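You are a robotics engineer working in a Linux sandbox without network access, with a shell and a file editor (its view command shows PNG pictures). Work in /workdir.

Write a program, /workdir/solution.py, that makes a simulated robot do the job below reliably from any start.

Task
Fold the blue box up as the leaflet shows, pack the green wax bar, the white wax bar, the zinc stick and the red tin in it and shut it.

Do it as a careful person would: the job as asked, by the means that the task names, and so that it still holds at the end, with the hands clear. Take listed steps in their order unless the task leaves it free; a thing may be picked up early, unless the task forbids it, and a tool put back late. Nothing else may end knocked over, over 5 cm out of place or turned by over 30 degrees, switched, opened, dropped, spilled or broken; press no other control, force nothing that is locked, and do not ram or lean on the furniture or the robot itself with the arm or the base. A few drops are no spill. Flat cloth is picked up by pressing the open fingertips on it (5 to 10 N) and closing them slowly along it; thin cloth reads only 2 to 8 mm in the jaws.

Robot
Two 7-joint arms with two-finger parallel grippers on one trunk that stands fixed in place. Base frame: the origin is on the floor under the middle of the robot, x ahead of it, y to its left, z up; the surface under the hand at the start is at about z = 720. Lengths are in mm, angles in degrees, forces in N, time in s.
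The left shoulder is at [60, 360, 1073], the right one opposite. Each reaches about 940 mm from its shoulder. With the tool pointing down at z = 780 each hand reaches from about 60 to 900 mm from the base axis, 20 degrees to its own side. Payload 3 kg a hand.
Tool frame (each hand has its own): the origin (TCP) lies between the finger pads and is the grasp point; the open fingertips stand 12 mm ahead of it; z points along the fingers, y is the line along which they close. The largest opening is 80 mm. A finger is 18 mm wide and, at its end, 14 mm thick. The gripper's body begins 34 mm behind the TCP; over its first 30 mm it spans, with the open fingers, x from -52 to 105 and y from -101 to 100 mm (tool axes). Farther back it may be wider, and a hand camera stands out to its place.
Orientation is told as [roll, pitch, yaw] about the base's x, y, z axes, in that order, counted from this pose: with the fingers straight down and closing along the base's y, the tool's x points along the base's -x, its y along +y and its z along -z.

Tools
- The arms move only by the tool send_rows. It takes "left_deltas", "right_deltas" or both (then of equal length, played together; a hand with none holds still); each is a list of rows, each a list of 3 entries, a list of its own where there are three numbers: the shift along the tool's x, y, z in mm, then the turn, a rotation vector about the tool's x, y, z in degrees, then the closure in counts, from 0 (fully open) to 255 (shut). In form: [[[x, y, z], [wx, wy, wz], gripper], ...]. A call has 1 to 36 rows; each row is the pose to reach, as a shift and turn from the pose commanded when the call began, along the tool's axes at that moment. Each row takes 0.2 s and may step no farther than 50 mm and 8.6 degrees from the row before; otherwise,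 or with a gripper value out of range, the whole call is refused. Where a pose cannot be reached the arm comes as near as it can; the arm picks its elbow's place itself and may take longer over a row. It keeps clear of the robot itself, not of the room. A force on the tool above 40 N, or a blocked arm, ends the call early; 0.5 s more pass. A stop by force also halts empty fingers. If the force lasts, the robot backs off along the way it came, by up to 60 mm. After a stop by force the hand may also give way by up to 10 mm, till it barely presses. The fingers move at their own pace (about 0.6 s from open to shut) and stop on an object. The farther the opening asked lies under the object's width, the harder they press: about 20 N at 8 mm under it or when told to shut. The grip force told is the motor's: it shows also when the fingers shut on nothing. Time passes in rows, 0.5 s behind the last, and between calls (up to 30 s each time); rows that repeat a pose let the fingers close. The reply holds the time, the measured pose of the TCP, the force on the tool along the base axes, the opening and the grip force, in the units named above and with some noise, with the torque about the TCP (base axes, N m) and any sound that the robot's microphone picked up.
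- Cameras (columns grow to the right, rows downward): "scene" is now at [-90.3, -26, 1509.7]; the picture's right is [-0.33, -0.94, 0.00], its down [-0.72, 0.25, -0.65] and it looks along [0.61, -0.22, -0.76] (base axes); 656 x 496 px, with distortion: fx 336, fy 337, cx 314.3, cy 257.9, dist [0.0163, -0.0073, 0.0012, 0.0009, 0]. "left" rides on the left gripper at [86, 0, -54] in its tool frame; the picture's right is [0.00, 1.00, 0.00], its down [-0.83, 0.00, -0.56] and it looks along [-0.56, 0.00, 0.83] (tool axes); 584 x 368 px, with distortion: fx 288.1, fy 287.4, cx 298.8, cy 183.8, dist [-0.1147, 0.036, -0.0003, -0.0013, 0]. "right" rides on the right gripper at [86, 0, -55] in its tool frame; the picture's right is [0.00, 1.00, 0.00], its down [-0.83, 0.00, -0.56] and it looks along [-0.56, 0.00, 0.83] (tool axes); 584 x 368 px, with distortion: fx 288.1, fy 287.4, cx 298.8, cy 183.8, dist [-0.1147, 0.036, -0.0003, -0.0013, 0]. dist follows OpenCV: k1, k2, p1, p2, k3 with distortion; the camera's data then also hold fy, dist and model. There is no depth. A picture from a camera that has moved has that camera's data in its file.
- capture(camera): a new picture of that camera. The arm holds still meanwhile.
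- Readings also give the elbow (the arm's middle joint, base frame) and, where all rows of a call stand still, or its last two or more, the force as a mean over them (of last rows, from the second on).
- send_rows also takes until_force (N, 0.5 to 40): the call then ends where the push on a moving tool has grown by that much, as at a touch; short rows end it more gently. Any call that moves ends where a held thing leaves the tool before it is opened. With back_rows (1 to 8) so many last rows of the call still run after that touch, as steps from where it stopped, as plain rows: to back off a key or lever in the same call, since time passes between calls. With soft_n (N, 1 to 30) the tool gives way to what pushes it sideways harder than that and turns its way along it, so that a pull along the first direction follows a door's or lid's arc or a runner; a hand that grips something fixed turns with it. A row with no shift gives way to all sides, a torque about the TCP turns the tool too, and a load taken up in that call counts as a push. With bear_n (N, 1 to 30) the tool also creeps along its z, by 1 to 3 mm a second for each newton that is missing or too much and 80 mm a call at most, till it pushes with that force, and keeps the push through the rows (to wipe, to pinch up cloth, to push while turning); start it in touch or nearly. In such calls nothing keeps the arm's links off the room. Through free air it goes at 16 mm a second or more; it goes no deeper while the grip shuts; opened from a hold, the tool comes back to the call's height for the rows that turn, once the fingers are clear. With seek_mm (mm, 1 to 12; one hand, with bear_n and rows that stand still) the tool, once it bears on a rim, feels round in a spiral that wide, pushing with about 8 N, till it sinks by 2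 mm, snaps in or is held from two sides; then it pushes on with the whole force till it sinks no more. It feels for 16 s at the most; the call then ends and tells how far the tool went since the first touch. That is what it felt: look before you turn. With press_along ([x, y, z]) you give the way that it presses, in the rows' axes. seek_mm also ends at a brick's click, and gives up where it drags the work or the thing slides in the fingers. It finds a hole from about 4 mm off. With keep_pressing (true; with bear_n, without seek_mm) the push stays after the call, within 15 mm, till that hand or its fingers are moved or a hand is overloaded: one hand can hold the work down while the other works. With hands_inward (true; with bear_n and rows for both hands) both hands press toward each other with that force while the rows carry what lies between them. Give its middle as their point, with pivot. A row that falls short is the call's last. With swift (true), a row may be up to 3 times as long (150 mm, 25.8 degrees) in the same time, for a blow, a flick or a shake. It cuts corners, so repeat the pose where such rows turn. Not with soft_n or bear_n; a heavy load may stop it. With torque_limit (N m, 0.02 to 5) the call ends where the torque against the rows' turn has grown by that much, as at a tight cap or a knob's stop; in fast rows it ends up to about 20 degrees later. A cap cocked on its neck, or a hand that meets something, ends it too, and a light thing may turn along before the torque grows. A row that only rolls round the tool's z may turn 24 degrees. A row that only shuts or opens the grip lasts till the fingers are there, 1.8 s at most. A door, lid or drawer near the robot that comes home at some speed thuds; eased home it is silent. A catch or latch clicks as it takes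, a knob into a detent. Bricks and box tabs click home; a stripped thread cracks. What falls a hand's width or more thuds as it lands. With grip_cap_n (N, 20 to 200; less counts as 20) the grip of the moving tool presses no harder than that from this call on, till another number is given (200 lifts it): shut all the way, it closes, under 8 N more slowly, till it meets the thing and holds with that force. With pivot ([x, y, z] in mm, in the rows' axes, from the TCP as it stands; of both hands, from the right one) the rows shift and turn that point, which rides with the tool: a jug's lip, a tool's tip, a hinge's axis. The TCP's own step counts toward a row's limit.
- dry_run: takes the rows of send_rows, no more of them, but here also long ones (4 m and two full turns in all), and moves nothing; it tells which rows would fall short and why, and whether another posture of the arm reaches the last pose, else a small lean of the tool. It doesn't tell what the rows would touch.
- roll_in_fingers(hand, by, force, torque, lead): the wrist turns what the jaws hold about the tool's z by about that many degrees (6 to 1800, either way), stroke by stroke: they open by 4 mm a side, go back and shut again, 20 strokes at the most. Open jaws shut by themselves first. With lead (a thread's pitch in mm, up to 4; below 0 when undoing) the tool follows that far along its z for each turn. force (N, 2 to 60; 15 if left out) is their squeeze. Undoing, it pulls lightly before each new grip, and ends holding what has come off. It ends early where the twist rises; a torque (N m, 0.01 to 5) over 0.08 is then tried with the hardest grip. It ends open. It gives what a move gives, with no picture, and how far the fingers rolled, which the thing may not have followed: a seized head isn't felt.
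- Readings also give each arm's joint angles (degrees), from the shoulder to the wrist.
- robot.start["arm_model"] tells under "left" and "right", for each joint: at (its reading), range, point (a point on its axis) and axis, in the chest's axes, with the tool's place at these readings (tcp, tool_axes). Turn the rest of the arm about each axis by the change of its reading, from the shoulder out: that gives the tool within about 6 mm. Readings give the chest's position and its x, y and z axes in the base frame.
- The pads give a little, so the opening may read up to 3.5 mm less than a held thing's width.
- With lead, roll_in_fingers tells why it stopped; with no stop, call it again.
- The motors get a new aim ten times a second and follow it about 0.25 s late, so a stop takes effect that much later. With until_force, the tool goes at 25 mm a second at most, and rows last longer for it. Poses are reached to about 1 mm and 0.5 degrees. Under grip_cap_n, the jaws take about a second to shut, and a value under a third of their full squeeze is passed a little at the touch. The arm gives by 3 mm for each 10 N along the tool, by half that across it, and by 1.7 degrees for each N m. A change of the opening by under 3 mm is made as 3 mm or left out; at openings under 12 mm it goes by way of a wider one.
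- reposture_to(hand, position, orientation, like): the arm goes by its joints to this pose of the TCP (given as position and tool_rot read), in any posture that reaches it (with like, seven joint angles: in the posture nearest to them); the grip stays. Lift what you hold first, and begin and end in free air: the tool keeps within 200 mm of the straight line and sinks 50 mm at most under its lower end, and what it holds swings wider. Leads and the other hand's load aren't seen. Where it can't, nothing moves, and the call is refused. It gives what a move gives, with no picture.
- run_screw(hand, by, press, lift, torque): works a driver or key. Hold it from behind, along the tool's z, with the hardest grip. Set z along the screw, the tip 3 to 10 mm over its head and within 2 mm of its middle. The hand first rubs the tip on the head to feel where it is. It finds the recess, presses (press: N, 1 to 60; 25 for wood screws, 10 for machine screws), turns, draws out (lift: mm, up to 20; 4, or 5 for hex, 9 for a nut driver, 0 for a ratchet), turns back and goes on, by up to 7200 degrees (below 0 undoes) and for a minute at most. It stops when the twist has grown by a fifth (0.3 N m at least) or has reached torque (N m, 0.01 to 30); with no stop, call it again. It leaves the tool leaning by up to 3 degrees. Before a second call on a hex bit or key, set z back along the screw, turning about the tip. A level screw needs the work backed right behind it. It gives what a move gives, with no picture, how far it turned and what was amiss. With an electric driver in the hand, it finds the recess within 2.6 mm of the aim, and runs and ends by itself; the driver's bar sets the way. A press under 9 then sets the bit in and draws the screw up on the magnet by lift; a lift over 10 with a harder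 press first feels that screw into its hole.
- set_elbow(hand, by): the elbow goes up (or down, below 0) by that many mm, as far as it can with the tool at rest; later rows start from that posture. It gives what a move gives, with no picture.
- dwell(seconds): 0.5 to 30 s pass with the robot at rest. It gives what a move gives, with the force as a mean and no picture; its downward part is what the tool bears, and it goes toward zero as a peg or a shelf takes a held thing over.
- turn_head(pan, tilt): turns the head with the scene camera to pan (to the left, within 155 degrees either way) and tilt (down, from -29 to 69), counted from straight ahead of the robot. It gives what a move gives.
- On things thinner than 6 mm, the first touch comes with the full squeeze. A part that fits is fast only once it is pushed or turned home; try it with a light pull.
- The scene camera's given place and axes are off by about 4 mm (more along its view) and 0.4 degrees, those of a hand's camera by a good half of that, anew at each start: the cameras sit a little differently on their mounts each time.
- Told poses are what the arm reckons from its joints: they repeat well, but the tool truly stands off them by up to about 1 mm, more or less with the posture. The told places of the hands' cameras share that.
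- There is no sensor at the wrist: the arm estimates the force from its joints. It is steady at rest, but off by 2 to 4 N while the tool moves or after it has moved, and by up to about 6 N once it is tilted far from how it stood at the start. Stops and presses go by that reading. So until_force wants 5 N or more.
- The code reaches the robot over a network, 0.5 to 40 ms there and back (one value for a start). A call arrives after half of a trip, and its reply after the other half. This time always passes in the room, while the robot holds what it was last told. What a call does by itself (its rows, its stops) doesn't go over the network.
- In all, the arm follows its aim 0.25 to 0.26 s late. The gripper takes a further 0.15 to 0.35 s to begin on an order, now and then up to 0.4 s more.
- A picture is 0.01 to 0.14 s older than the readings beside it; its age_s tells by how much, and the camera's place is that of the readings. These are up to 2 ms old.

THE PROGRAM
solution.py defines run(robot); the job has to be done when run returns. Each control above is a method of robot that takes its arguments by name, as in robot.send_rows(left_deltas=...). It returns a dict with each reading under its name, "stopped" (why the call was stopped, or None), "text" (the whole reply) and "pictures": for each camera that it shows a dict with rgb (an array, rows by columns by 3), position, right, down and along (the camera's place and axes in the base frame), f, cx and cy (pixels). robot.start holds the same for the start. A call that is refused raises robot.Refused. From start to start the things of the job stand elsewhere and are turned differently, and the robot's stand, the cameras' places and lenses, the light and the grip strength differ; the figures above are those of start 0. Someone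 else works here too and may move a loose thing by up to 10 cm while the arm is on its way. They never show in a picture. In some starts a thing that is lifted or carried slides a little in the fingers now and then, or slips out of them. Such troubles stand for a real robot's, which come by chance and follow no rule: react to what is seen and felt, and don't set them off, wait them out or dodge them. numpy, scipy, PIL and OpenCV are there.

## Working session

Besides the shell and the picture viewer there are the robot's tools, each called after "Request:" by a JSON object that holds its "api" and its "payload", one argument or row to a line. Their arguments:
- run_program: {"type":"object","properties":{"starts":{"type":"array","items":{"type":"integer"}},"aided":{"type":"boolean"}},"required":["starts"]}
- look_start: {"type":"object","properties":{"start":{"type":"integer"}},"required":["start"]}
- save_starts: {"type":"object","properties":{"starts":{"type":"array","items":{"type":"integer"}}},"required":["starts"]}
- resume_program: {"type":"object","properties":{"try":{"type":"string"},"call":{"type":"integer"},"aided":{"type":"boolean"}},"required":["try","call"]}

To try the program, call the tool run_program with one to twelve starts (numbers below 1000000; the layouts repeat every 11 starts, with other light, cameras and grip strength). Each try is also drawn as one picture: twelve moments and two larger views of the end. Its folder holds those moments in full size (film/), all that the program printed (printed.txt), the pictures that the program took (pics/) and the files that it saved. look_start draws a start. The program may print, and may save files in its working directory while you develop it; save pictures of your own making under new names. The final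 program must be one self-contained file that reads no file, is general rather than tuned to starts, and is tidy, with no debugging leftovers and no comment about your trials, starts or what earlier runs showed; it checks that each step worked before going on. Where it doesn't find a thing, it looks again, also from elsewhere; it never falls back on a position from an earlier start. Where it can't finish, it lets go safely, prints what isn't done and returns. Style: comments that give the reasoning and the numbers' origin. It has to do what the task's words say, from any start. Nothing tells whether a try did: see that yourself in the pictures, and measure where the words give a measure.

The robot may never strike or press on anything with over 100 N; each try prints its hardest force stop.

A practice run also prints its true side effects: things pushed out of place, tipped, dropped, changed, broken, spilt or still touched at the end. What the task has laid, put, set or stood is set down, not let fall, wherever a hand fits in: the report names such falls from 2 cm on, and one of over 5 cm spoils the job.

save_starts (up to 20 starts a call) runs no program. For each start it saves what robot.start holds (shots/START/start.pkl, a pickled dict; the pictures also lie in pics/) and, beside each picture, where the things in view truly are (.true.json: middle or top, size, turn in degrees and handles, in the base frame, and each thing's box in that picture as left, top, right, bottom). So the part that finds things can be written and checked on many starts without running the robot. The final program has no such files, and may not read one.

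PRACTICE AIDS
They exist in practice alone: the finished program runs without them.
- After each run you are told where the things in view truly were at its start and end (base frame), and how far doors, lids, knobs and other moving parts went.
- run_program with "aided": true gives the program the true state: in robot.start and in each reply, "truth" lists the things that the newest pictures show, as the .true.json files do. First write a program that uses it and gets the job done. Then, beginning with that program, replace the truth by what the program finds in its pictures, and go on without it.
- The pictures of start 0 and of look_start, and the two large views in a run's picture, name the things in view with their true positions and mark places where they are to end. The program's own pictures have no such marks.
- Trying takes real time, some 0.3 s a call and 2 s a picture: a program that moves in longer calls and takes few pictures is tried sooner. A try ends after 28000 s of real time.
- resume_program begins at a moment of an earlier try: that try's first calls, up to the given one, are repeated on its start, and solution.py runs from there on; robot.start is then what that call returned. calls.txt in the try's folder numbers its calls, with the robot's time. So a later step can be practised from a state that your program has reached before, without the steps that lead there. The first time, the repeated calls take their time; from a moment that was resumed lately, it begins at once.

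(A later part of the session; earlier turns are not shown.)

```bash
cd /workdir; cat src/1_head.py src/2_arm.py
```

```text
"""Fold the blue mailer box, pack four things in it and shut it.

The leaflet's way: sides up, front ears in, front wall up and rolled over until
its tabs sit in the floor's slots, back ears in, back wall up, wings and flap
folded, lid shut with wings and flap inside. The program keeps to it, except
that wings and flap are creased just before the back wall goes up, while the
table still backs the lid.

A crease keeps only about 0.6 of the angle it was bent to, so a panel that has
to stand by itself is bent to some 150 degrees. The flap is left springy on
purpose: wedged against the front wall, it is what holds the lid shut.

Units are mm, degrees, N and s. Box frame: origin on the table under the middle
of the floor, y toward the lid, z up.
"""
import re
from contextlib import suppress
from itertools import chain, product

import cv2
import numpy as np
from scipy.ndimage import distance_transform_edt, label, map_coordinates
from scipy.optimize import minimize
from scipy.spatial import KDTree
from scipy.spatial.transform import Rotation

TABLE = 720.0
X, Y, Z = np.eye(3)
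SHOULDER = {"left": np.array([60.0, 360.0]), "right": np.array([60.0, -360.0])}
TIP, FINGER = 12.0, 14.0  # a fingertip's lead over the TCP, and its thickness
DOWN = np.diag([-1.0, 1.0, -1.0])  # the tool's axes at roll = pitch = yaw = 0
CAMERA = np.array([86.0, 0.0, -55.0])  # the hand camera, in the tool frame
GIVE = np.array([0.3, 0.3, 0.42])  # how far an arm and the card under it yield, mm per N
SET_TIME = 7.0  # a held crease takes its set with a time constant of about 3 s


class Mishap(Exception):
    """A step went wrong in a way that a new look and another go may mend."""


class OutOfReach(Mishap):
    """The arm cannot get to a pose from the posture it is in."""


class GiveUp(Exception):
    """The job cannot be finished."""


def sin(angle):
    return np.sin(np.radians(angle))


def cos(angle):
    return np.cos(np.radians(angle))


def bearing(v):
    return np.degrees(np.arctan2(v[1], v[0]))


def wrap(angle):
    return (angle + 180) % 360 - 180


def norm(v):
    return np.linalg.norm(v, axis=-1)


def rot(axis, angle):
    return cv2.Rodrigues(np.radians(angle) * np.asarray(axis, float))[0]


def upright(camera_side):
    """Tool axes with the fingers straight down and the hand camera on that side."""
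    return np.stack([camera_side, np.cross(-Z, camera_side), -Z], axis=1)


def leaning(camera_side, angle):
    """As upright, with the wrist leaning toward the camera's side by that angle."""
    return upright(camera_side) @ rot(Y, -angle)


# ---------------------------------------------------------------- the arms

class Link:
    """The robot, its newest readings and its two hands."""

    def __init__(self, robot):
        self.robot, self.reply = robot, robot.start
        self.left, self.right = Hand(self, "left"), Hand(self, "right")


class Hand:
    """One arm, driven by poses in the base frame: (p, R, jaw) is its command."""

    def __init__(self, link, name):
        self.link, self.robot, self.name = link, link.robot, name
        self.side = 1 if name == "right" else -1
        self.p, self.R = self.pose()
        self.jaw = self.read("gripper_width")
        self.zero = np.zeros(3)

    def read(self, what):
        return self.link.reply[f"{self.name}_{what}"]

    def pose(self):
        turn = Rotation.from_euler("xyz", self.read("tool_rot"), degrees=True)
        return np.array(self.read("position"), float), turn.as_matrix() @ DOWN

    def point(self, in_tool):
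        """Where a point of the tool is measured to be."""
        p, R = self.pose()
        return p + R @ in_tool

    def tare(self):
        self.zero = np.array(self.read("contact_force"), float)

    def force(self):
        return self.read("contact_force") - self.zero

    def path(self, way, step=40.0, turn=8.0, hold=0, holding=False, **options):
        """Go through poses (p, R, jaw); R and jaw may be None or left out.

        Card that gives way between the jaws also reads as a held thing leaving
        the tool, so that stop counts as a mishap only when holding is set.
        """
        poses = [(self.p, self.R, self.jaw)]
        for goal in way:
            p0, R0, _ = last = poses[-1]
            p, R, jaw = (old if new is None else new
                         for new, old in zip((*goal, None, None), last))
            swing = Rotation.from_matrix(R0.T @ R).as_rotvec(degrees=True)
            count = int(max(1, np.ceil(norm(p - p0) / step), np.ceil(norm(swing) / turn)))
            poses += [(p0 + (p - p0) * k, R0 @ rot(swing, k), jaw)
                      for k in np.arange(1, count + 1) / count]
        poses = poses[1:] + poses[-1:] * hold
        while poses:
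            batch = poses[:36]
            rows = [[(self.R.T @ (p - self.p)).tolist(),
                     Rotation.from_matrix(self.R.T @ R).as_rotvec(degrees=True).tolist(),
                     int(round(np.clip(255 * (1 - jaw / 80), 0, 255)))] for p, R, jaw in batch]
            reply = self.robot.send_rows(**{self.name + "_deltas": rows}, **options)
            self.link.reply = reply
            self.p, self.R, self.jaw = batch[-1]
            played = len(batch)
            if reply["stopped"] or "out of reach" in reply["text"]:
                self.p, self.R = self.pose()
                why = reply["stopped"]
                row = re.search(r"row (\d+).*held thing", why or "")
                if holding or not row:
                    self.jaw = self.jaw if holding else self.read("gripper_width")
                    raise Mishap(why) if why else OutOfReach(f"the {self.name} arm falls short")
                played = max(1, int(row.group(1)) - 1)
            poses = poses[played:]

    def move(self, p, R=None, jaw=None, **options):
        self.path([(p, R, jaw)], **options)

    def set_jaw(self, jaw, **options):
        """Open or shut on the spot; the first row lasts until the fingers are there."""
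        self.move(None, None, jaw, hold=2, **options)
        return self.read("gripper_width")

    def dwell(self, seconds):
        self.link.reply = self.robot.dwell(seconds=seconds)

    def press(self, force):
        """Settle on a push straight down, with no sideways load left."""
        for trial in range(4):
            lack = force * Z - self.force()
            if trial and abs(lack[2]) < 2.5 and norm(lack[:2]) < 3.5:
                break
            self.move(self.p - GIVE * lack, step=4, hold=2)

    def hold_down(self, point, camera_side, lean, jaw, force=24.0, height=110.0):
        """Pin the card to the table with the fingertips, the wrist leaning out of the way."""
        R, corner = leaning(camera_side, lean), np.array([9 * np.sign(lean), 0, TIP])
        p = point - R @ corner
        self.fly(p + 70 * Z, R, jaw, height)
        self.move(p + 8 * Z, hold=2)
        self.tare()
        self.move(p - 2 * Z, step=3, hold=2)
        self.press(force)
        if abs(self.point(corner)[2] - point[2]) > 6:
            raise Mishap(f"the {self.name} hand found no hold on the box")

    def lower_to(self, p):
        """Go down to p, or until the load touches; tell how far short of p that was."""
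        try:
            self.move(p, step=5, hold=1, holding=True, until_force=7)
        except Mishap as mishap:
            if "force on the tool changed" not in str(mishap):
                raise
        return self.pose()[0][2] - p[2]

    def rise(self, height):
        """Take off any push gently, then go straight up to that height over the table."""
        p = self.pose()[0]
        if p[2] - self.p[2] > 2:
            self.move(p + 4 * Z, step=4)
        if self.p[2] < TABLE + height - 1:
            with suppress(OutOfReach):  # the next flight finds another posture
                self.move(np.array([*self.p[:2], TABLE + height]))

    def twist(self, p, R):
        """How far that pose turns the last joint from the middle of its +-164 degrees.

        The hand is mounted 45 degrees off that middle.
        """
        Q = R @ DOWN
        yaw = bearing([Q[0, 0] + Q[1, 1], Q[1, 0] - Q[0, 1]])
        return wrap(yaw - bearing(p[:2] - SHOULDER[self.name]) - 45 * self.side)

    def fly(self, p, R, jaw=None, height=110.0):
        """Travel at that height to the spot over p, and leave the descent to the caller.

        The posture asked for swings the elbow outward, so the two wrists can
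        work close together.
        """
        self.rise(min(height, 130))
        if jaw is not None and abs(jaw - self.read("gripper_width")) > 1.5:
            self.move(None, None, jaw, grip_cap_n=200)
        top = np.array([*p[:2], max(p[2], TABLE + height)])
        swing = self.side * bearing(p[:2] - SHOULDER[self.name])
        like = [swing - 35, 25, 35, 120, -21, 35, -45 - self.side * self.twist(p, R)]
        angles = Rotation.from_matrix(R @ DOWN).as_euler("xyz", degrees=True)
        try:
            self.link.reply = self.robot.reposture_to(
                hand=self.name, position=top.tolist(), orientation=angles.tolist(), like=like)
        except self.robot.Refused:  # close to the shoulder, rows reach where this does not
            self.move(top, R)
        self.p, self.R = top, R
        if self.link.reply["stopped"]:
            self.p, self.R = self.pose()
            raise Mishap(self.link.reply["stopped"])
```

```bash
cd /workdir; cat src/3_vision.py
```

```text
# ---------------------------------------------------------------- pictures

class Picture:
    """A camera picture with its colours scaled so that the grey table reads 1, 1, 1."""

    def __init__(self, data, bias=0.0):
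        self.data = data
        self.eye = np.array(data["position"], float) + bias
        self.axes = np.array([data["right"], data["down"], data["along"]], float)
        rgb = np.asarray(data["rgb"], np.float32) + 4
        self.rgb, self.dazzled = rgb / 150, rgb[..., 1] > 254
        well_lit = (rgb.mean(2) > 0.7 * rgb.mean()) & (rgb.mean(2) < 225)
        for _ in range(3):  # under a strong colour cast, little of the table passes at first
            grey = well_lit & (self.rgb.min(2) > 0.72 * self.rgb.max(2))
            if grey.any():
                self.rgb = rgb / np.median(rgb[grey], axis=0)
        red, green, blue = self.shares()
        # The card's blue share tops its red share by 0.3; teal cloth has as much green as blue.
        self.blue = ramp(blue - red, 0.05, 0.21) * ramp(blue - green, 0.02, 0.05)

    def shares(self):
        return np.moveaxis(self.rgb / self.rgb.sum(2, keepdims=True), 2, 0)

    def project(self, points):
        d = (points - self.eye) @ self.axes.T
        x, y = np.moveaxis(np.clip(d[..., :2] / np.maximum(d[..., 2:], 1), -2, 2), -1, 0)
        k1, k2, p1, p2, k3 = self.data["dist"]
        r2 = x * x + y * y
        k = 1 + r2 * (k1 + r2 * (k2 + r2 * k3))
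        u = x * k + 2 * p1 * x * y + p2 * (r2 + 2 * x * x)
        v = y * k + p1 * (r2 + 2 * y * y) + 2 * p2 * x * y
        return np.stack([self.data["f"] * u + self.data["cx"],
                         self.data["fy"] * v + self.data["cy"]], axis=-1)

    def paint_over(self, points):
        """Black out what those points enclose."""
        cv2.fillConvexPoly(self.rgb, cv2.convexHull(np.int32(self.project(points))), (0.1,) * 3)

    def sample(self, image, points):
        """The image's values where those points show, and 0 outside the picture."""
        u, v = np.moveaxis(self.project(points), -1, 0)
        return map_coordinates(image.astype(np.float32, copy=False), [v, u], order=1)


def ramp(value, low, high):
    return np.clip((value - low) / (high - low), 0, 1)


def local_range(image, size):
    return cv2.morphologyEx(image, cv2.MORPH_GRADIENT, np.ones((size, size)))


# Maps of the table top cover all that lies in front of the robot.
CELL, CORNER = 3.0, np.array([150.0, -1150.0])
GRID = np.stack(np.meshgrid(np.arange(CORNER[0], 1650, CELL), np.arange(CORNER[1], 750, CELL),
                            [TABLE], indexing="ij"), axis=-1)[:, :, 0]


def stamp(polygons, shape, corner):
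    """A map that is 1 inside those convex polygons."""
    image = np.zeros(shape, np.float32)
    for polygon in polygons:
        cells = (polygon[:, :2] - corner)[:, ::-1] / CELL
        cv2.fillConvexPoly(image, np.round(16 * cells).astype(np.int32), 1, shift=4)
    return image


def best_match(evidence, template_at, yaws, region=1):
    """The score, x, y and yaw at which a turned template suits a map best."""
    found = []
    for yaw in yaws:
        score = cv2.filter2D(evidence, -1, template_at(yaw), borderType=cv2.BORDER_CONSTANT)
        score *= region
        cell = np.unravel_index(score.argmax(), score.shape)
        found.append((score[cell], *GRID[cell][:2], float(yaw)))
    return max(found)


# ---------------------------------------------------------------- the box

CARD = 3.0  # the creases lie at half of this thickness
HALF_X, HALF_Y, WALL, LID = 91.5, 69.0, 39.0, 128.0


class Panel:
    """A panel of the flat blank: its outline runs along its crease and out from it."""

    def __init__(self, parent, hinge, out, outline, along=X):
        self.parent, self.hinge, self.out = parent, np.array([*hinge, CARD / 2]), out
        self.width = max(w for _, w in outline)
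        self.outline = np.array([self.hinge + s * along + w * out for s, w in outline])


def even(*half):
    return [*half, *((-s, w) for s, w in reversed(half))]


# The blank as measured in pictures of it lying flat.
SIDES = {"left": -1, "right": 1}
PANELS = {
    "floor": Panel(None, (0, -HALF_Y), Y, even((HALF_X, 0), (HALF_X, 2 * HALF_Y))),
    "front wall": Panel("floor", (0, -HALF_Y), -Y, even((92.5, 0), (92.5, WALL))),
    "wall top": Panel("front wall", (0, -108), -Y, even((89, 0), (89, 7))),
    "inner wall": Panel("wall top", (0, -115), -Y, even((89, 0), (86.5, 37))),
    "back wall": Panel("floor", (0, HALF_Y), Y, even((92.5, 0), (92.5, WALL))),
    "lid": Panel("back wall", (0, 108), Y, even((87, 0), (87, LID))),
    "lid flap": Panel("lid", (0, 236), Y, even((82, 0), (70, 30))),
}
for _side, _x in SIDES.items():
    PANELS[f"{_side} side"] = Panel("floor", (_x * HALF_X, 0), _x * X,
                                    even((66.5, 0), (66.5, WALL)), Y)
    PANELS[f"{_side} tab"] = Panel("inner wall", (_x * 50, -152), -Y, even((18, 0), (18, 3)))
    PANELS[f"{_side} lid wing"] = Panel("lid", (_x * 87, 108), _x * X, [
        (5, 0), (9, 10), (18, 19), (41, 31), (110, 31), (121, 0)], Y)
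    for _end, _y, _w in (("front", -1, 50), ("back", 1, 46)):
        PANELS[f"{_side} {_end} ear"] = Panel(f"{_side} side", (_x * HALF_X, _y * 66.5), _y * Y, [
            (3.5, 0), (3.5, _w), (25, _w), (37.5, _w - 15), (37.5, 0)], _x * X)

# Creases that bend together, with the shapes they pass through from flat to finished.
SHAPES = {
    "front wall": (("front wall", "wall top", "inner wall"),
                   [(0, 0, 0), (0, 1, 8), (0, 3, 19), (12, 8, 28), (28, 18, 38), (42, 35, 45),
                    (54, 52, 55), (68, 62, 62), (89, 85, 96)]),
    "back wall": (("back wall", "lid"),
                  [*((k, 0) for k in range(0, 54, 3)), *((54, k) for k in range(0, 57, 3)),
                   *((k, k + 3) for k in range(54, 90, 2))]),
}
EARS = [name for name in PANELS if name.endswith("ear")]


class Box:
    """What is known of the box: x, y, z, yaw and the angle of each crease."""

    def __init__(self):
        self.state = dict.fromkeys(["x", "y", "z", "yaw", *PANELS], 0.0)

    def __getitem__(self, name):
        return self.state[name]

    @property
    def axes(self):
        return rot(Z, self["yaw"])

    def at(self, x, y, z=0.0):
        """A point of the box frame in the base frame."""
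        return [self["x"], self["y"], TABLE + self["z"]] + self.axes @ [x, y, z]

    def sheets(self):
        """Each panel's outline and normal in the base frame."""
        frames = {None: (self.axes, self.at(0, 0))}
        for name, panel in PANELS.items():
            R, origin = frames[panel.parent]
            bend = rot([panel.out[1], -panel.out[0], 0], self[name])
            R, origin = frames[name] = R @ bend, origin + R @ (panel.hinge - bend @ panel.hinge)
            yield origin + panel.outline @ R.T, R[:, 2]

    def render(self, picture):
        """Where the picture should be blue: on the card's faces, but not on its cut edges."""
        fine, (rows, columns), layers = 3, picture.blue.shape, []
        for name, (outline, normal) in zip(PANELS, self.sheets()):
            half = normal * CARD / 2 * np.sign(normal @ (picture.eye - outline[0]))
            pixels = picture.project(np.vstack([outline + half, outline - half]))
            pixels = np.round(16 * ((pixels + 0.5) * fine - 0.5)).astype(np.int32)
            level = round((outline[:, 2].mean() - TABLE - self["z"]) / 18)
            rim = 255 if name in ("front wall", "wall top", "back wall", "lid") else 0  # creases
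            layers += [(level, rim, cv2.convexHull(pixels)), (level, 255, pixels[:len(outline)])]
        image = np.zeros((rows * fine, columns * fine), np.uint8)
        for _, shade, pixels in sorted(layers, key=lambda layer: layer[:2]):
            cv2.fillConvexPoly(image, pixels, shade, shift=4)
        return cv2.resize(image, (columns, rows), interpolation=cv2.INTER_AREA) / np.float32(255)

    def render_with(self, picture, name, value):
        kept, self.state[name] = self[name], value
        image = self.render(picture)
        self.state[name] = kept
        return image

    def search(self, picture, spread):
        """Find the box anywhere in the picture, turned by up to that much from its last yaw."""
        plan = [outline - self.at(0, 0) for outline, _ in self.sheets()]

        def template(turn):
            return stamp([p @ rot(Z, turn).T for p in plan], (191, 191), -95 * CELL)

        evidence = picture.sample(1.6 * picture.blue - 0.6, GRID + CARD * Z)
        _, x, y, turn = best_match(evidence, template, np.arange(-spread, spread + 1, 5))
        self.state.update(x=x, y=y, yaw=self["yaw"] + turn)

    def scan(self, picture, name):
        """Try a crease in every shape it can rest in; tell which pixels that can change."""
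        angles = np.arange(-6.0, 112, 2)
        if name in EARS:  # they are straight until their side is bent far in, which splays them
            angles = np.arange(-44.0, 112, 2) if self[PANELS[name].parent] > 70 else np.zeros(1)
        names, shapes = SHAPES.get(name, ([name], angles[:, None]))
        images = []
        for shape in shapes:
            self.state.update(zip(names, shape))
            images.append(self.render(picture))
        best = np.argmin([np.square(image - picture.blue).sum() for image in images])
        self.state.update(zip(names, shapes[best]))
        return cv2.dilate(np.ptp(images, axis=0), np.ones((15, 15))) > 0.5

    def refine(self, picture, names, blurs, trusted=True):
        """Gauss-Newton on the blurred edges; those that a hand hides show no edge to pull at."""
        for blur in blurs:
            def soft(image):
                return cv2.GaussianBlur(image, (0, 0), blur)

            seen, drawn = soft(picture.blue), soft(self.render(picture))
            near = (seen > 0.04) & (seen < 0.96) & trusted
            miss = (seen - drawn)[near]
            weight = np.clip(1 - (miss / 0.8) ** 2, 0, 1)
            slope = np.array([
                soft(self.render_with(picture, name, self[name] + 0.7)
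                     - self.render_with(picture, name, self[name] - 0.7))[near] / 1.4
                for name in names]) * weight
            damping = 0.02 * np.eye(len(names))
            for name, change in zip(names, np.linalg.solve(slope @ slope.T + damping,
                                                           slope @ (miss * weight))):
                self.state[name] += np.clip(change, -3 * blur, 3 * blur)

    def fit(self, picture, bent):
        """Fit pose and angles, and tell whether that came off; bent creases may be anywhere."""
        unsure = np.any([self.scan(picture, name) for name in bent], axis=0)
        self.refine(picture, ["x", "y", "yaw"], (8, 8, 6, 4, 3, 2, 2), ~unsure)
        for name in bent:
            self.scan(picture, name)
        # Panels that stand inside the outline show too little to be followed all the time.
        loose = [name for name in PANELS if name in bent or abs(self[name]) > 10
                 and not name.endswith(("ear", "top", "inner wall"))]
        self.refine(picture, ["x", "y", "yaw", *loose], (2, 1.5, 1, 1))
        return self.agreement(picture) > 0.62  # the shut lid's print hides a quarter

    def agreement(self, picture):
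        """The share of the expected edges that show within 2 pixels."""
        drawn = local_range(np.uint8(self.render(picture) > 0.5), 2)
        seen = local_range(np.uint8(picture.blue > 0.5), 5)
        return (drawn & seen).sum() / max(drawn.sum(), 200)


# ---------------------------------------------------------------- the four things

class Thing:
    """A thing to pack: its size, its colour, and where and how it was seen to lie."""

    def __init__(self, name, size, colour):
        self.name, self.flat, self.colour = name, np.array(size, float), colour
        self.size = self.flat  # length, width and height as it lies now
        self.radius = size[0] / 2 if self.round else norm(self.size[:2]) / 2
        self.place, self.yaw = None, 0.0
        self.trail = ()  # where it was carried last, in case it fell on the way
        self.upset = False  # after a mishap, any of its faces may be up
        self.misses = 0  # grips that failed or slipped since it was last set down

    @property
    def round(self):
        return self.size[0] == self.size[1]

    @property
    def standing(self):
        return self.size[2] > self.flat[2] + 5

    def rim(self, yaw, grow=0.0):
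        """Points around the top, counted from its middle and pushed out by that much."""
        angles = np.arange(0, 360, 4)
        rays = np.stack([cos(angles), sin(angles), 0 * angles], axis=1)
        if not self.round:
            rays /= abs(rays).max(axis=1, keepdims=True)
        return rays * (self.size / 2 + grow) @ rot(Z, yaw).T

    def own_colour(self, picture):
        red, green, blue = picture.shares()
        # On the wax, green leads by 0.06; a third of that is left where it dazzles the camera.
        greenish = ramp((green - np.maximum(red, blue)) * (1 + 2 * picture.dazzled), 0.015, 0.05)
        if self.colour == "green":
            return greenish
        if self.colour == "yellow":
            # This reads 0.12, or 0.08 where a lamp bleaches it; wood and green wax stay under 0.03.
            return ramp(green - blue - abs(red - green), 0.025, 0.075)
        if self.colour == "red":  # the wooden floor is yellower
            return ramp(red - green, 0.1, 0.22) * ramp(green - blue, 0.1, 0.07)
        # White is what is lighter than the table within 100 mm of it.
        light = picture.rgb.min(2)
        window = 2 * min(int(100 * picture.data["f"] / (picture.eye[2] - TABLE)), 100) + 1
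        grey = np.float32((light > 0.8 * picture.rgb.max(2)) & (abs(light - 1.05) < 0.35))
        wide = (2 * window,) * 2  # where colour hides the table, the grey farther out stands in
        ground = np.where(grey, light, cv2.blur(light * grey, wide) / cv2.blur(grey + 1e-3, wide))
        ground = cv2.medianBlur(np.uint8(np.clip(100 * ground, 85, 255)), window)
        untinted = ramp(green - blue, 0.05, 0.03) * (1 - greenish)
        return ramp(100 * light / ground, 1.08, 1.25) * untinted

    def spot(self, picture, table, region, size=None):
        """Look for it in that region of the table; tell whether it is there."""
        def template(yaw):
            # Twice the weight on the surround keeps a corner of something larger from scoring.
            top, gap, outer = (stamp([self.rim(yaw, grow)], (51, 51), -25 * CELL)
                               for grow in (0, 9, 18))
            return top / top.sum() - 2 * (outer - gap) / (outer - gap).sum()

        self.size = self.flat if size is None else size
        level = GRID + (self.size[2] - 10) * Z
        # Each top has print near its middle, which a bright patch of table has not.
        light = picture.sample(cv2.blur(picture.rgb.mean(2), (2, 2)), level)
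        marked = (local_range(light, 9) > 0.15) | self.upset
        evidence = picture.sample(self.own_colour(picture), level) * (table.edge > 0)
        score, x, y, yaw = best_match(evidence, template, [0] if self.round else range(0, 180, 15),
                                      region & (table.edge > 0) & marked)
        self.score = score  # DEV
        # A carton scores about 0.6. The tin's label hides two thirds of its red, and is white.
        least = {"red": 0.18, "white": 0.32}.get(self.colour, 0.24)
        if picture.eye[2] > TABLE + 500:  # what the head camera finds is checked from close by
            least *= 0.7
        if score > least:
            self.place, self.yaw = np.array([x, y, TABLE]), yaw
        return score > least

    def measure(self, picture, table):
        """Fit the outline of the top's coloured part in a picture from close above.

        A carton's printed face has a wavy navy band along one edge, which hardly shows
        against the box. It is a little greener, and that helps to tell which edge it
        lies along. The other faces are plain.
        """
        red, green, blue = picture.shares()
        top = ramp(red - blue, 0.03, 0.2) if self.colour == "red" else self.own_colour(picture)
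        navy = picture.blue * ramp(green - 0.6 * red - 0.4 * blue, 0, 0.025)
        band = np.linspace([-0.45, -0.4, 0], [0.45, -0.4, 0], 60) * self.flat

        def mean(image, points, pose):
            middle = np.array([*pose[:2], TABLE + self.size[2]])
            return picture.sample(image, middle + points @ rot(Z, pose[2]).T).mean(axis=-1)

        def fitted(turn, banded):
            pose = np.array([*self.place[:2], self.yaw + turn])
            for spread in (8, 3):
                grows = spread * np.array([-1, -0.6, -0.2, 0.2, 0.6, 1])
                rims = np.array([self.rim(0, grow) for grow in grows])
                if banded:
                    wave = self.size[1] * (0.04 * cos(500 * rims[..., 0] / self.size[0]) - 0.27)
                    rims[..., 1] = np.maximum(rims[..., 1], wave - grows[:, None])
                found = minimize(lambda pose: np.sign(grows) @ mean(top, rims, pose), pose,
                                 method="Nelder-Mead", options={
                                     "initial_simplex": pose + spread / 2 * np.eye(4, 3),
                                     "xatol": 0.1, "fatol": 1})
                pose = found.x
            # A small face also fits the end of a larger one, so it has to fit better.
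            misfit = found.fun + 0.01 * self.size[2] - 0.5 * banded * mean(navy, band, pose)
            return misfit, pose, self.size

        fits = [fitted(turn, not self.round) for turn in (0, 180)]
        if self.upset:
            near = norm(GRID - self.place) < 40
            fits += [fitted(0, False) for axes in ([0, 1, 2], [0, 2, 1], [1, 2, 0])
                     if self.spot(picture, table, near, self.flat[axes])]
        self.fits = " ".join("%.2f" % -fit[0] for fit in fits)  # DEV
        _, (x, y, self.yaw), self.size = min(fits, key=lambda fit: fit[0])
        self.place = np.array([x, y, TABLE])
```

```bash
cd /workdir; cat src/4_plan.py
```

```text
# ---------------------------------------------------------------- room on the table

def hidden_by_arms(picture, link):
    """The cells that the arms may hide, each link taken as 120 mm in radius."""
    rays = GRID - picture.eye
    rays /= norm(rays)[..., None]
    hidden = np.zeros(GRID.shape[:2], bool)
    for hand in (link.left, link.right):
        shoulder, elbow, tool = [*SHOULDER[hand.name], 1073], hand.read("elbow"), hand.pose()[0]
        for point in (*np.linspace(shoulder, elbow, 5), *np.linspace(elbow, tool + 300 * Z, 6),
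                      *np.linspace(tool + 300 * Z, tool, 5)):
            sight = point - picture.eye
            hidden |= rays @ sight > np.sqrt(max(0, sight @ sight - 120 ** 2))
    return hidden


def depth_in(region):
    """A map of how far each cell lies inside that region; negative outside."""
    return CELL * (distance_transform_edt(region) - distance_transform_edt(~region))


def cores(region, radius):
    """The parts of a region that a disc of that radius fits in."""
    return depth_in(depth_in(region) > radius) > -radius


def lookup(chart, points):
    cells = (np.asarray(points)[..., :2] - CORNER) / CELL
    return map_coordinates(chart, np.moveaxis(cells, -1, 0), order=1, mode="nearest")


def placed(points, poses):
    """Box-frame points (x, y) as they lie for each box pose (x, y, yaw)."""
    x, y, yaw = np.moveaxis(np.asarray(poses, float)[..., None], -2, 0)
    u, v = np.transpose(points)
    return np.stack([x + u * cos(yaw) - v * sin(yaw), y + u * sin(yaw) + v * cos(yaw)], axis=-1)


def lattice(*ranges):
    axes = np.meshgrid(*(np.arange(low, high + 1.0, step) for low, high, step in ranges))
    return np.stack(axes, axis=-1).reshape(-1, len(ranges))


def short_of(value, wanted):
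    return np.maximum(0, wanted - value)


BLANK = np.vstack([lattice((-130, 130, 20), (-116, 220, 24)),
                   lattice((-85, 85, 17), (-155, 266, 21))])

# The panels in the order of work, with points that the hand needs 45 mm of room around.
# At a station the lid points to the robot's right, so the box's left is its far side, where
# the gripper's body reaches toward the leaflet, and its right is near the shoulder.
WORK = {"left side": [(-217, 45)], "right side": [(153, 45)],
        "right front ear": [(0, -90)], "left front ear": [(-145, -90), (-95, -180)],
        "front wall": [(-20, -230)], "left back ear": [(-145, 90)], "right back ear": [(120, 95)],
        "right lid wing": [(140, 163)], "left lid wing": [(-205, 163)],
        "lid flap": [(0, 340)], "back wall": [(110, 140)]}


class Table:
    """Maps of the distance to the table's edge and to all that must stay untouched."""

    def __init__(self, picture, hidden, box):
        rgb = cv2.GaussianBlur(picture.rgb, (0, 0), 1)
        light = np.log(rgb.mean(2))
        grey = (picture.sample(rgb.min(2) / rgb.max(2), GRID) > 0.86) & ~hidden
        step = picture.sample(local_range(light, 3), GRID)
        light = picture.sample(light, GRID)
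        # Bare table is grey and evenly lit, and it comes in large patches. Blank and leaflet cut
        # off smaller ones; those that are the leaflet's own paper are 0.16 to 0.4 lighter.
        patches = label(cores(grey & (abs(light) < 0.5) & (step < 0.045), 9))[0]
        sizes = np.bincount(patches.ravel(), minlength=2)[1:]
        shades = np.bincount(patches.ravel(), light.ravel(), 2)[1:] / np.maximum(sizes, 1)
        cut_off = (sizes * CELL ** 2 > 100 ** 2) & (shades < shades[sizes.argmax()] + 0.07)
        bare = np.isin(patches, 1 + np.flatnonzero(cut_off | (sizes > 0.2 * sizes.max())))
        if bare.sum() * CELL ** 2 < 400 ** 2:
            raise Mishap("the table does not show")
        # It goes on into the shadows at the foot of things.
        gap, nearest = distance_transform_edt(~bare, return_indices=True)
        bare |= grey & (gap * CELL < 30) & (light < light[tuple(nearest)] + 0.03)
        floor = (picture.sample(rgb[..., 0] / rgb[..., 2], GRID) > 1.4) & ~hidden
        self.edge = self.rectangle(GRID[bare][::7], GRID[floor][::7])
        on_blank = depth_in(stamp([p for p, _ in box.sheets()], bare.shape, CORNER) > 0) > -12
        self.clutter = (self.edge > 15) & ~bare & ~hidden & ~on_blank
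        # For now only what is far larger than the things; the 25 gives it back its corners.
        self.room = depth_in(~cores(self.clutter, 70)) - 25
        self.clutter &= (patches == 0) | (self.room < 0)

    @staticmethod
    def rectangle(inner, outer):
        """The depth in the rectangle about the inner points that takes in fewest outer ones."""
        def depth(points, yaw):
            axes = rot(Z, yaw)[:, :2]
            low, high = np.percentile(inner @ axes, [0.1, 99.9], axis=0)
            return np.minimum(points @ axes - low, high - points @ axes).min(-1)

        yaw = min(np.arange(-45, 45, 0.5), key=lambda yaw: (depth(outer, yaw) > -15).sum())
        return depth(GRID, yaw)

    def set_apart(self, things):
        """Once the things are found, all other clutter counts as an obstacle."""
        for thing in things:
            self.clutter &= (norm(GRID - thing.place) > thing.radius + 30) | (self.room < -35)
        self.room = depth_in(~cores(self.clutter, 18))

    def lack(self, poses, name):
        """By how many mm box poses (x, y, yaw) fall short for the work on that panel.

        Upright, a hand reaches some 780 mm from its shoulder. Nearer than 335 mm its
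        elbow is at the limit, and the arm swings about to get there.
        """
        far = placed([(-110, -105), (-66, -49), (0, 0)], poses) - SHOULDER["left"]
        near = placed([*WORK[name], (0, 100), (0, 200)], poses) - SHOULDER["right"]
        return norm(np.stack([
            short_of(755, norm(far).max(-1)), short_of(norm(near).min(-1), 350),
            short_of(lookup(self.room, placed(WORK[name], poses)).min(-1), 45),
            short_of(lookup(self.room, placed(BLANK[BLANK[:, 0] < -120], poses)).min(-1), 25),
            short_of(lookup(self.edge, placed([(92, -110), (92, 236)], poses)).min(-1), 25)], -1))

    def choose_stations(self):
        """The box pose for each panel: one for all, unless the leaflet leaves too little room."""
        poses = lattice((380, 660, 5), (-290, -130, 10), (176, 194, 3))
        lacks = {name: self.lack(poses, name) for name in WORK}
        awkward = (0.3 * norm(poses - [540, -205, 191])
                   + 2 * sum(np.minimum(lack, 20) for lack in lacks.values()))
        stations, chosen = {}, None
        for name, lack in lacks.items():
            if chosen is None or lack[chosen] > lack.min() + 8:
                chosen = (2 * lack ** 2 + awkward).argmin()
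            stations[name] = poses[chosen]
        return stations

    def choose_route(self, start, station):
        """Box poses from start to station, by way of the halfway pose that keeps clearest."""
        end = np.array([*station[:2], start[2] + wrap(station[2] - start[2])])
        halfway = (start + end) / 2 + lattice((-80, 80, 20), (-160, 80, 20), (-40, 40, 20))
        routes = np.concatenate([np.linspace(start, halfway, 10),
                                 np.linspace(halfway, end, 10)[1:]]).swapaxes(0, 1)
        room = lookup(self.room, placed(BLANK, routes)).min(2)
        edge = lookup(self.edge, placed([(0, -20), (0, 150)], routes)).min(2)
        # No more is asked on the way than its two ends have.
        cost = sum(short_of(gap, np.linspace(*np.minimum(gap[0, [0, -1]], wanted), 19)) ** 2
                   for gap, wanted in ((room, 35), (edge, 70))).sum(1)
        return routes[(cost + (np.diff(routes, axis=1) ** 2).sum((1, 2)) / 100).argmin()]

    def choose_parking(self, thing, others, route, stations):
        """A place for that thing, clear of the others, the route and the stations to come.

        By the last station it should lie before the box's front, so that it can be
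        carried in low, not over the lid. None means that it lies well where it is.
        """
        spots = np.vstack([thing.place, GRID[::3, ::3][self.edge[::3, ::3] > 20]])
        last = stations["back wall"]
        x, y, _ = ((spots - [*last[:2], TABLE]) @ rot(Z, last[2])).T
        hands = np.vstack([BLANK, lattice((-160, 160, 20), (-125, 295, 20))])
        used = [*placed(BLANK, route), *placed(hands, list(stations.values()))]
        if "front wall" in stations:  # the fingers need a lane to roll it up
            used.append(placed(lattice((-15, 15, 15), (-270, -150, 20)), stations["front wall"]))
        lacks = [short_of(KDTree(np.vstack(used)).query(spots[:, :2])[0], thing.radius + 25),
                 3 * short_of(lookup(self.edge, spots), thing.size[0] / 2 + 22),
                 short_of(lookup(self.room, spots), 90),
                 short_of(735, norm(spots[:, :2] - SHOULDER["right"])),
                 *(short_of(norm(spots - other.place), other.radius + 62) for other in others),
                 (y > -60) * (18 if len(stations) > 1 else 35)]
        lack = norm(np.transpose(lacks))
        if lack[0] < lack.min() + 12:
            return None
        awkward = 0.1 * np.hypot(x, y) + 0.7 * short_of(lookup(self.room, spots), 150)
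        return spots[(lack ** 2 + awkward).argmin()]

    def choose_opening(self, place, solid):
        """A spot near that place where a thing can lie or topple clear of those solid points."""
        spots = GRID[::3, ::3][self.edge[::3, ::3] > 20]
        reach = norm(spots[:, :2] - SHOULDER["right"])
        tall = solid[solid[:, 2] > TABLE + 55]  # as high as the gripper's body
        lacks = [short_of(KDTree(solid[:, :2]).query(spots[:, :2])[0], 80),
                 3 * short_of(KDTree(tall[:, :2]).query(spots[:, :2])[0], 180),
                 3 * short_of(lookup(self.edge, spots), 80),
                 short_of(lookup(self.room, spots), 130),
                 short_of(reach, 400), short_of(700, reach)]
        return spots[(np.square(lacks).sum(0) + norm(spots - place)).argmin()]

    def choose_way(self, start, end, others):
        """Points to carry a thing along: over bare table, where a slip would do least harm."""
        halfway = (start + end) / 2 + lattice((-150, 150, 25), (-50, 50, 50), (0, 0, 1))
        ways = np.concatenate([np.linspace(start, halfway, 7),
                               np.linspace(halfway, end, 7)[1:]]).swapaxes(0, 1)
        lacks = [short_of(lookup(self.room, ways), 75), 2 * short_of(lookup(self.edge, ways), 35),
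                 *(short_of(norm(ways - other.place), other.radius + 35) / 2 for other in others)]
        cost = np.square(lacks).sum((0, 2))
        return ways[(cost + 20 * norm(np.diff(ways, axis=1)).sum(1)).argmin()]
```

```bash
cd /workdir; cat src/5_fold.py
```

```text
# ---------------------------------------------------------------- bending the card

def start_fold(hand, box, name, along, camera_side, extra=0.0):
    """Bend a flat panel to 40 degrees, so that it rests at about 20 and a finger gets under it.

    The inner finger pins the neighbouring panel to the table. The outer finger's pad
    bites the free edge, and the hand rocks about the inner fingertip. The 20 N bite
    would drag that fingertip, so the arm presses hard and also pulls inward, as far
    as the table's friction allows. Tells whether the edge stayed on the pad.
    """
    panel, press, pull = PANELS[name], 28, 6
    out, width = box.axes @ panel.out, panel.width + extra
    axis, R = np.cross(out, Z), upright(camera_side)
    pivot = box.at(*(panel.hinge + along)[:2], CARD) + (panel.width - 75 - FINGER) * out
    ray = pivot[:2] - SHOULDER[hand.name]
    level = -1.6  # the tilt with one fingertip on the card and one on the table
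    offset = np.zeros(3)  # the command's lead over the true pose: it makes the forces

    def pose(jaw, tilt, outward=0.0, up=0.0, load=0.0):
        # The fingertip's rounded corner lets the hand sink as it tilts.
        p = pivot + offset + outward * out + (up - 1.5 * ramp(tilt, 0, 8)) * Z
        p += rot(axis, tilt) @ ((FINGER + jaw / 2) * out + TIP * Z)
        # The wrist yields 1.7 degrees a N m to the off-centre load, and more toward the shoulder.
        lever = jaw / 2 - 12 + FINGER * ramp(tilt, -1, 3) - 15 * out[:2] @ ray / norm(ray)
        return p, rot(axis, tilt + 1.7e-3 * load * lever) @ R

    def correction(down=press, inward=pull):
        return GIVE * (hand.force() - down * Z - inward * out)

    # The outer fingertip comes down beside the edge and skims up to it, 1.2 mm over the table.
    skim = (75 + FINGER) * sin(3) + 1.2 - CARD
    hand.fly(*pose(75, -3, 7), 75)
    hand.move(*pose(75, -3, 7, skim + 5), hold=3)
    hand.tare()
    way = [pose(75, -3, 7, skim), pose(75, -3, -2, skim), pose(75, level, -2, -1.5)]
    offset -= 2 * out + 6 * Z
    hand.path([*way, pose(75, level, load=press / 2)], step=2.5, turn=0.7, hold=2)
    for _ in range(3):
        offset += correction()
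        hand.move(*pose(75, level, load=press), step=3, hold=2)
        if norm(correction()) < 1:
            break
    if hand.point(TIP * Z)[2] > TABLE + CARD + 4:
        raise Mishap("the fingers did not come down on flat card")
    # The jaws follow the edge like a spring. They close by 5 of the 7 mm asked, so the bite
    # fades before the steep panel can lever the inner finger loose.
    jaw = 74
    for _ in range(2):
        hand.move(*pose(jaw, level, load=press), jaw - 7, hold=1, grip_cap_n=20)
        slid, jaw = jaw - hand.read("gripper_width"), hand.read("gripper_width")
        pivot += slid * out
        if slid < 2.5:
            break
    note(hand, "bite")  # DEV
    offset += 0.6 * correction(press - 1)
    to_crease = jaw + 1.2 + FINGER - width  # the pad gives 1.2
    for angles in np.array_split(np.linspace(2, 40, 18), 3):
        way = []
        for angle in angles:
            # The pad's end rolls from the cut edge's middle to its lower corner.
            edge = np.array([to_crease + width * cos(angle) + CARD / 2 * sin(angle),
                             width * sin(angle) - CARD / 2 * (cos(angle) + ramp(angle, 17, 0))])
            jaw, tilt = norm(edge) - FINGER, bearing(edge)
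            way.append(pose(jaw, tilt, load=press))
        hand.path(way, hold=2)
        offset += 0.8 * correction(press - 2)
    hand.dwell(5.5)
    held = hand.read("gripper_force") > 2
    note(hand, "lifted %d" % held)  # DEV
    # Jaws that move under the full press jolt the arm; with none, they shoot the blank away.
    offset += GIVE * (pull - 2) * out
    offset[2] *= 0.4
    hand.move(*pose(jaw, tilt, load=press / 2), step=3, hold=1)
    hand.move(*pose(jaw + 2, tilt, load=press / 2), hand.read("gripper_width") + 3, hold=2)
    offset[2] = 0
    hand.path([pose(jaw + 2, tilt, up=2), pose(jaw + 2, tilt, 8, 5)], step=4)
    hand.rise(100)
    return held


def push_over(hand, box, name, along, camera_side, final):
    """Sweep a started panel over to that angle with the back of the shut fingers.

    The other hand holds the blank. It takes about 5 N, and up to 18 N for a side
    wall whose ears come down on their neighbours.
    """
    panel = PANELS[name]
    out, width, hinge = box.axes @ panel.out, panel.width, box.at(*panel.hinge + along)
    # Leaning out eases the start; under the flap it would lift the lid instead.
    leans = [3, 3, 3, 0] if name == "lid flap" else [9, 13, 13, 0]

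    def pose(angle, gap=0):
        lean = np.interp(angle, [15, 35, 60, 84], leans)
        if angle <= 80:  # the finger's back bears on the panel's edge
            outward = width * cos(angle) - 1 - 2 * ramp(angle, 80, 60)  # the arm gives
            up = max(lean / 2 - 0.5, width * sin(angle) - min(12, angle / 4))
        else:  # its corner bears on the panel's face
            lever = width - np.interp(angle, [95, 130], [13, 8])
            outward = lever * cos(angle) + 0.5 * sin(angle)
            up = lever * sin(angle) - CARD / 2 * cos(angle)
        turn = rot(np.cross(Z, out), lean)
        corner = hinge + (outward + gap) * out + up * Z
        return corner + turn @ (FINGER * out + TIP * Z), turn @ upright(camera_side)

    start = 65 if box[name] > 70 else 15
    p, R = pose(start, 9)
    hand.move(np.array([*p[:2], TABLE + 100]), R)
    hand.move(p, hold=1)
    hand.tare()
    for part in np.array_split(np.linspace(start, final, int((final - start) / 6)), 5):
        hand.path([pose(angle) for angle in part], step=5, hold=1)
        note(hand, "push%.0f" % part[-1])  # DEV
        if hand.force() @ out > 20:
            raise Mishap(f"the {name} does not give way")
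    goal, normal = hand.p, out * sin(final) - Z * cos(final)
    for _ in range(6):
        short = (hand.pose()[0] - goal) @ normal
        if short < 0.5:
            break
        spare = 26 - hand.force() @ normal
        hand.move(hand.p - min(1.15 * short, 0.33 * spare) * normal, hold=7)
    hand.dwell(SET_TIME)
    note(hand, "over %.1f" % short)  # DEV
    back = np.linspace(final, 0.5 * final, 7)
    hand.path([*map(pose, back[1:]), pose(back[-1], 7)], step=10)
    hand.rise(100)


def fold_ear(hand, box, side, end):
    """Swing an ear in about its upright crease with shut fingers; the blank is held."""
    ex, ey, _ = box.axes.T
    across, along = -SIDES[side] * ex, ey if end == "front" else -ey
    foot = box.at(0, 0, CARD / 2) - HALF_X * across - 66.5 * along
    # The wrist leans outward where the arm's reach allows, so that only the fingertip touches.
    lean = np.interp(norm(foot[:2] - SHOULDER[hand.name]), [345, 380, 750, 785], [2, 10, 10, 2])

    def pose(angle, gap=0):
        # A low push spares the side wall at first; a high one later keeps the ear's
        # tip from dipping into the floor's slot.
        height = np.interp(angle, [20, 55, 95, 130], [16, 22, 29, 26])
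        turn = rot(np.cross(across, Z), lean * ramp(angle, 130, 70))
        # The finger's corners that can meet the ear: it widens from 15 mm above its end.
        flare = FINGER + 0.65 * max(0, 23 - height)
        corners = np.array([turn @ (x * across + (up - TIP) * Z) + half * along
                            for x in (-9, 9)
                            for half, up in ((FINGER, 0), (FINGER, 15), (flare, 38 - height))])
        corners += (height + TIP - CARD / 2) * Z
        give = np.interp(angle, [0, 30, 90, 140], [6, 2, 6, 10])  # the side wall's own lean
        inward = across * cos(give) + Z * sin(give)
        ear = -cos(angle) * along + sin(angle) * inward
        normal = -sin(angle) * along - cos(angle) * inward
        contact = np.average(corners, axis=0, weights=np.exp(-corners @ normal / 2))
        wanted = [35 - contact @ ear, CARD / 2 + gap - min(corners @ normal), 0]
        p = foot + np.linalg.solve([ear, normal, Z], wanted) + (height + TIP - CARD / 2) * Z
        return p, turn @ upright(ex)

    hand.fly(*pose(-35, 7), 0)
    hand.move(*pose(-35, 7))
    for angles in (range(-30, 46, 15), range(60, 101, 10), np.linspace(110, 153, 4)):
        hand.path([pose(angle) for angle in angles], step=8, hold=1)
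    hand.dwell(SET_TIME)
    note(hand, "ear")  # DEV
    hand.path([pose(angle) for angle in range(138, 60, -15)], step=10)
    hand.rise(70)
    if end == "front":
        # A crease sticks within some 3 degrees. A slanting tap on the ear's top pulls the
        # side wall upright, so that the ear lies low enough for the wall to roll over it.
        base = foot - 8 * along + (TIP - CARD / 2) * Z
        hand.move(base + 17 * across + 58 * Z, upright(ex))
        hand.path([(base + x * across + z * Z,) for x, z in ((17, 48), (22, 43), (30, 37))],
                  step=6, hold=1)
        hand.move(base + 26 * across + 44 * Z)
    hand.rise(100)


def roll_front_wall(hand, holder, box):
    """Raise the front wall and roll the inner wall over the ears until its tabs sit home.

    Poses are told by the outer finger's pad end: how far it lies inside and above the
    front crease, with the hand's tilt and the jaw.
    """
    ex, ey, _ = box.axes.T

    def pose(inside, up, tilt, jaw, order=None):
        turn = rot(ex, tilt)
        p = box.at(0, inside - HALF_Y, up + CARD / 2) + turn @ (TIP * Z + jaw / 2 * ey)
        return p, turn @ upright(ex), jaw if order is None else order

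    def on_arc(radius, angle, tilt, jaw=0, shift=0.0):
        """The same, told by where the inner finger's back corner lies about the crease."""
        return pose(shift - radius * cos(angle) - (jaw + FINGER) * cos(tilt),
                    radius * sin(angle) - (jaw + FINGER) * sin(tilt), tilt, jaw)

    def go(*way, hold=1, **options):
        hand.path(way, step=6, turn=4, hold=hold, **options)
        note(hand, "roll")  # DEV

    # A wall that has sprung back from an earlier roll is already curled.
    curled = box["inner wall"] > 42
    holder.hold_down(box.at(0, 135 if curled else 45, CARD), ey, 16, 50)
    first = pose(-42, 24, 30, 50) if curled else on_arc(92, 1.6, 4)
    hand.fly(*first)
    hand.move(*first, hold=1)
    hand.tare()
    if curled:
        go(pose(-22, 28, 37, 50), pose(0, 30, 37, 50))
        go(pose(0, 30, 33, 42), pose(0, 30, 25, 35), hold=2)
        keys = [(0, 29, 14, 35), (0, 26, 5, 32)]
    else:
        # The edge holds on the finger's back only if it is pressed with about 7 N.
        shift = 0.0
        for _ in range(4):
            go(on_arc(81, 1.8, 4, shift=shift), hold=2)
            push = -hand.force() @ ey
            if 4 < push < 11:
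                break
            shift += 0.33 * (7 - push)
        go(*(on_arc(*k, shift=shift) for k in ((79.5, 6, 11), (78, 12, 19), (75, 22, 28))))
        go(on_arc(72, 35, 35), on_arc(70, 50, 37))
        go(on_arc(68, 65, 37), on_arc(67, 80, 37), on_arc(66, 92, 37))
        # The ears stop the front wall. The outer finger drops behind it, and the inner
        # one curls the rest over.
        go(*(on_arc(66, 92, 37, jaw) for jaw in (7, 14, 21, 28, 35)), hold=2)
        go(on_arc(66, 110, 37, 35))
        go(pose(-9, 31, 33, 35))
        go(pose(-6, 30, 25, 35))
        holder.rise(90)
        holder.move(holder.p + 100 * ey + 40 * Z)
        keys = [(-5, 29, 14, 35), (-4, 26, 5, 32)]
    for key in (*keys, (-1, 21, 0, 32), (-1, 15, 0, 32), (-1, 8, 0, 32)):
        go(pose(*key), hold=2, grip_cap_n=60)
        if hand.force()[2] > 27:
            raise Mishap("the inner wall jams on its way down")
    # The tabs slide along the floor. They would jam there if the inner pad did not rise a little.
    go(pose(-1, 10, 1, 28, 24), pose(-1, 10, 2, 24), hold=3)
    go(pose(-1, 10.5, 4, 21, 17), pose(-1, 11, 6, 17), hold=3)
    go(pose(-1, 11, 5, 13, 4), hold=0)
    # Rocking the hand forward walks them to the slots, and rocking it back rubs them in.
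    for _ in range(5):
        go(pose(-1, 11, 4, 10, 4), hold=4)
        go(pose(-1.5, 10, 0, 10, 4), pose(-2.5, 8, -4, 10, 4), pose(-3.5, 6, -8, 10, 4), hold=4)
        if "click" in hand.link.reply["text"]:
            break
        go(pose(-3, 9, -5, 10, 4), hold=2)
    go(pose(-2, 9, -2, 10, 4))
    go(pose(-2, 9, -2, 10, 60), hold=6)
    hand.rise(110)


def raise_back_wall(hand, box):
    """Swing the lid and the back wall up by the near wing; the tray is held."""
    ex, ey, _ = box.axes.T
    grip = leaning(-ey, -42)  # halves the swing between leaning back and leaning forward

    def pose(wall, lid, back=0, jaw=None):
        turn = rot(ex, wall + lid)
        crease = box.at(0, HALF_Y, CARD / 2) + WALL * rot(ex, wall) @ ey
        return crease + turn @ (87 * ex + 98 * ey + 22 * Z - back * grip[:, 2]), turn @ grip, jaw

    now = box["back wall"], box["lid"]
    hand.fly(*pose(*now, 30, 24))
    hand.move(*pose(*now, 30))
    hand.move(*pose(*now), step=10)
    hand.move(*pose(*now, 0, 0), hold=5, grip_cap_n=30)
    way = [(wall, 0) for wall in range(int(now[0]) + 6, 43, 6)]
    way += [(50, -3), (58, -6), (66, -9), (74, -11), (82, -12), (90, -12)]
    hand.path([pose(*key) for key in way], step=20, hold=1)
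    hand.dwell(SET_TIME)
    note(hand, "raised")  # DEV
    hand.path([pose(80, -9), pose(70, -5), pose(60, -2), pose(52, 0)], step=20, hold=1)
    hand.move(*pose(52, 0, 0, 24), hold=4)
    hand.move(*pose(52, 0, 80))


def shut_lid(hand, helper, box):
    """Push the lid over while the helper backs the front wall and then tucks the flap in."""
    ex, ey, _ = box.axes.T

    def helping(y, z, lean):
        R = leaning(-ey, lean)
        return box.at(22, y, z) - R @ [-9, 0, TIP], R, 80

    def pushing(slope, behind=False):
        """The open hand with the lid at that slope: 0 is flat open, 180 shut."""
        lid = max(7 * ramp(slope, 37, 77), slope - 90)
        tilt = np.interp(slope, [164, 180], [30, 16])
        turn, ahead = rot(ex, slope), rot(ex, -tilt) @ -ey
        edge = (box.at(-22, HALF_Y, CARD / 2) + WALL * rot(ex, slope - lid) @ ey
                + turn @ (LID * ey - CARD / 2 * Z))
        if behind:  # the rear finger backs the back wall against the helper's push
            tip = edge - (LID + (80 * cos(tilt) - 2) / cos(slope)) * turn @ ey
        elif slope > 180 - tilt:  # the front fingertip presses on the lid
            tip = edge - 60 * turn @ ey
        else:  # the front finger's back pushes the lid
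            overlap = np.interp(slope, [60, 100, 150], [14, 18, 46])
            tip = edge - overlap * rot(ex, max(slope, 90 - tilt)) @ ey - FINGER * ahead
        R = rot(ex, -tilt) @ upright(ex)
        return tip - 40 * ahead - TIP * R[:, 2], R, 80

    helper.fly(*helping(-86, 37, 36))
    helper.move(*helping(-86, 37, 36))
    helper.move(*helping(-70, 37, 36), step=5)
    # The lid may have sagged to 28 degrees; the hand comes down well behind that.
    p, R, jaw = pushing(28)
    hand.fly(p + 25 * ey, R, jaw, height=290)
    hand.move(p + 25 * ey)
    for part in np.array_split(np.linspace(28, 163.5, 20), 5):
        hand.path([pushing(slope) for slope in part], step=15, hold=1, until_force=15)
        note(hand, "shut%.0f" % part[-1])  # DEV
    hand.move(*pushing(163.5, behind=True), step=3, hold=1)
    # The flap's tip now hangs just over the front wall.
    helper.path([helping(-88, 40, 36), helping(-84, 49, 15), helping(-76, 49, 15)], step=8)
    helper.path([helping(-70, 47.5, 15), helping(-63, 45, 15), helping(-56, 44.5, 15)],
                step=2, hold=2)
    note(helper, "tuck")  # DEV
    hand.path([pushing(slope, behind=True) for slope in (165, 167, 169, 171)], step=3, hold=2)
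    note(hand, "171")  # DEV
    helper.path([helping(-80, 46, 15), helping(-110, 50, 30)], step=8)
    hand.path([pushing(slope, behind=True) for slope in (174, 177, 180.5)], step=3, hold=2)
    hand.dwell(SET_TIME + 2)
    note(hand, "180")  # DEV
    hand.move(hand.p + 15 * Z + 3 * ey, step=3)
    hand.move(hand.p + 100 * Z + 60 * ey, step=15)
```

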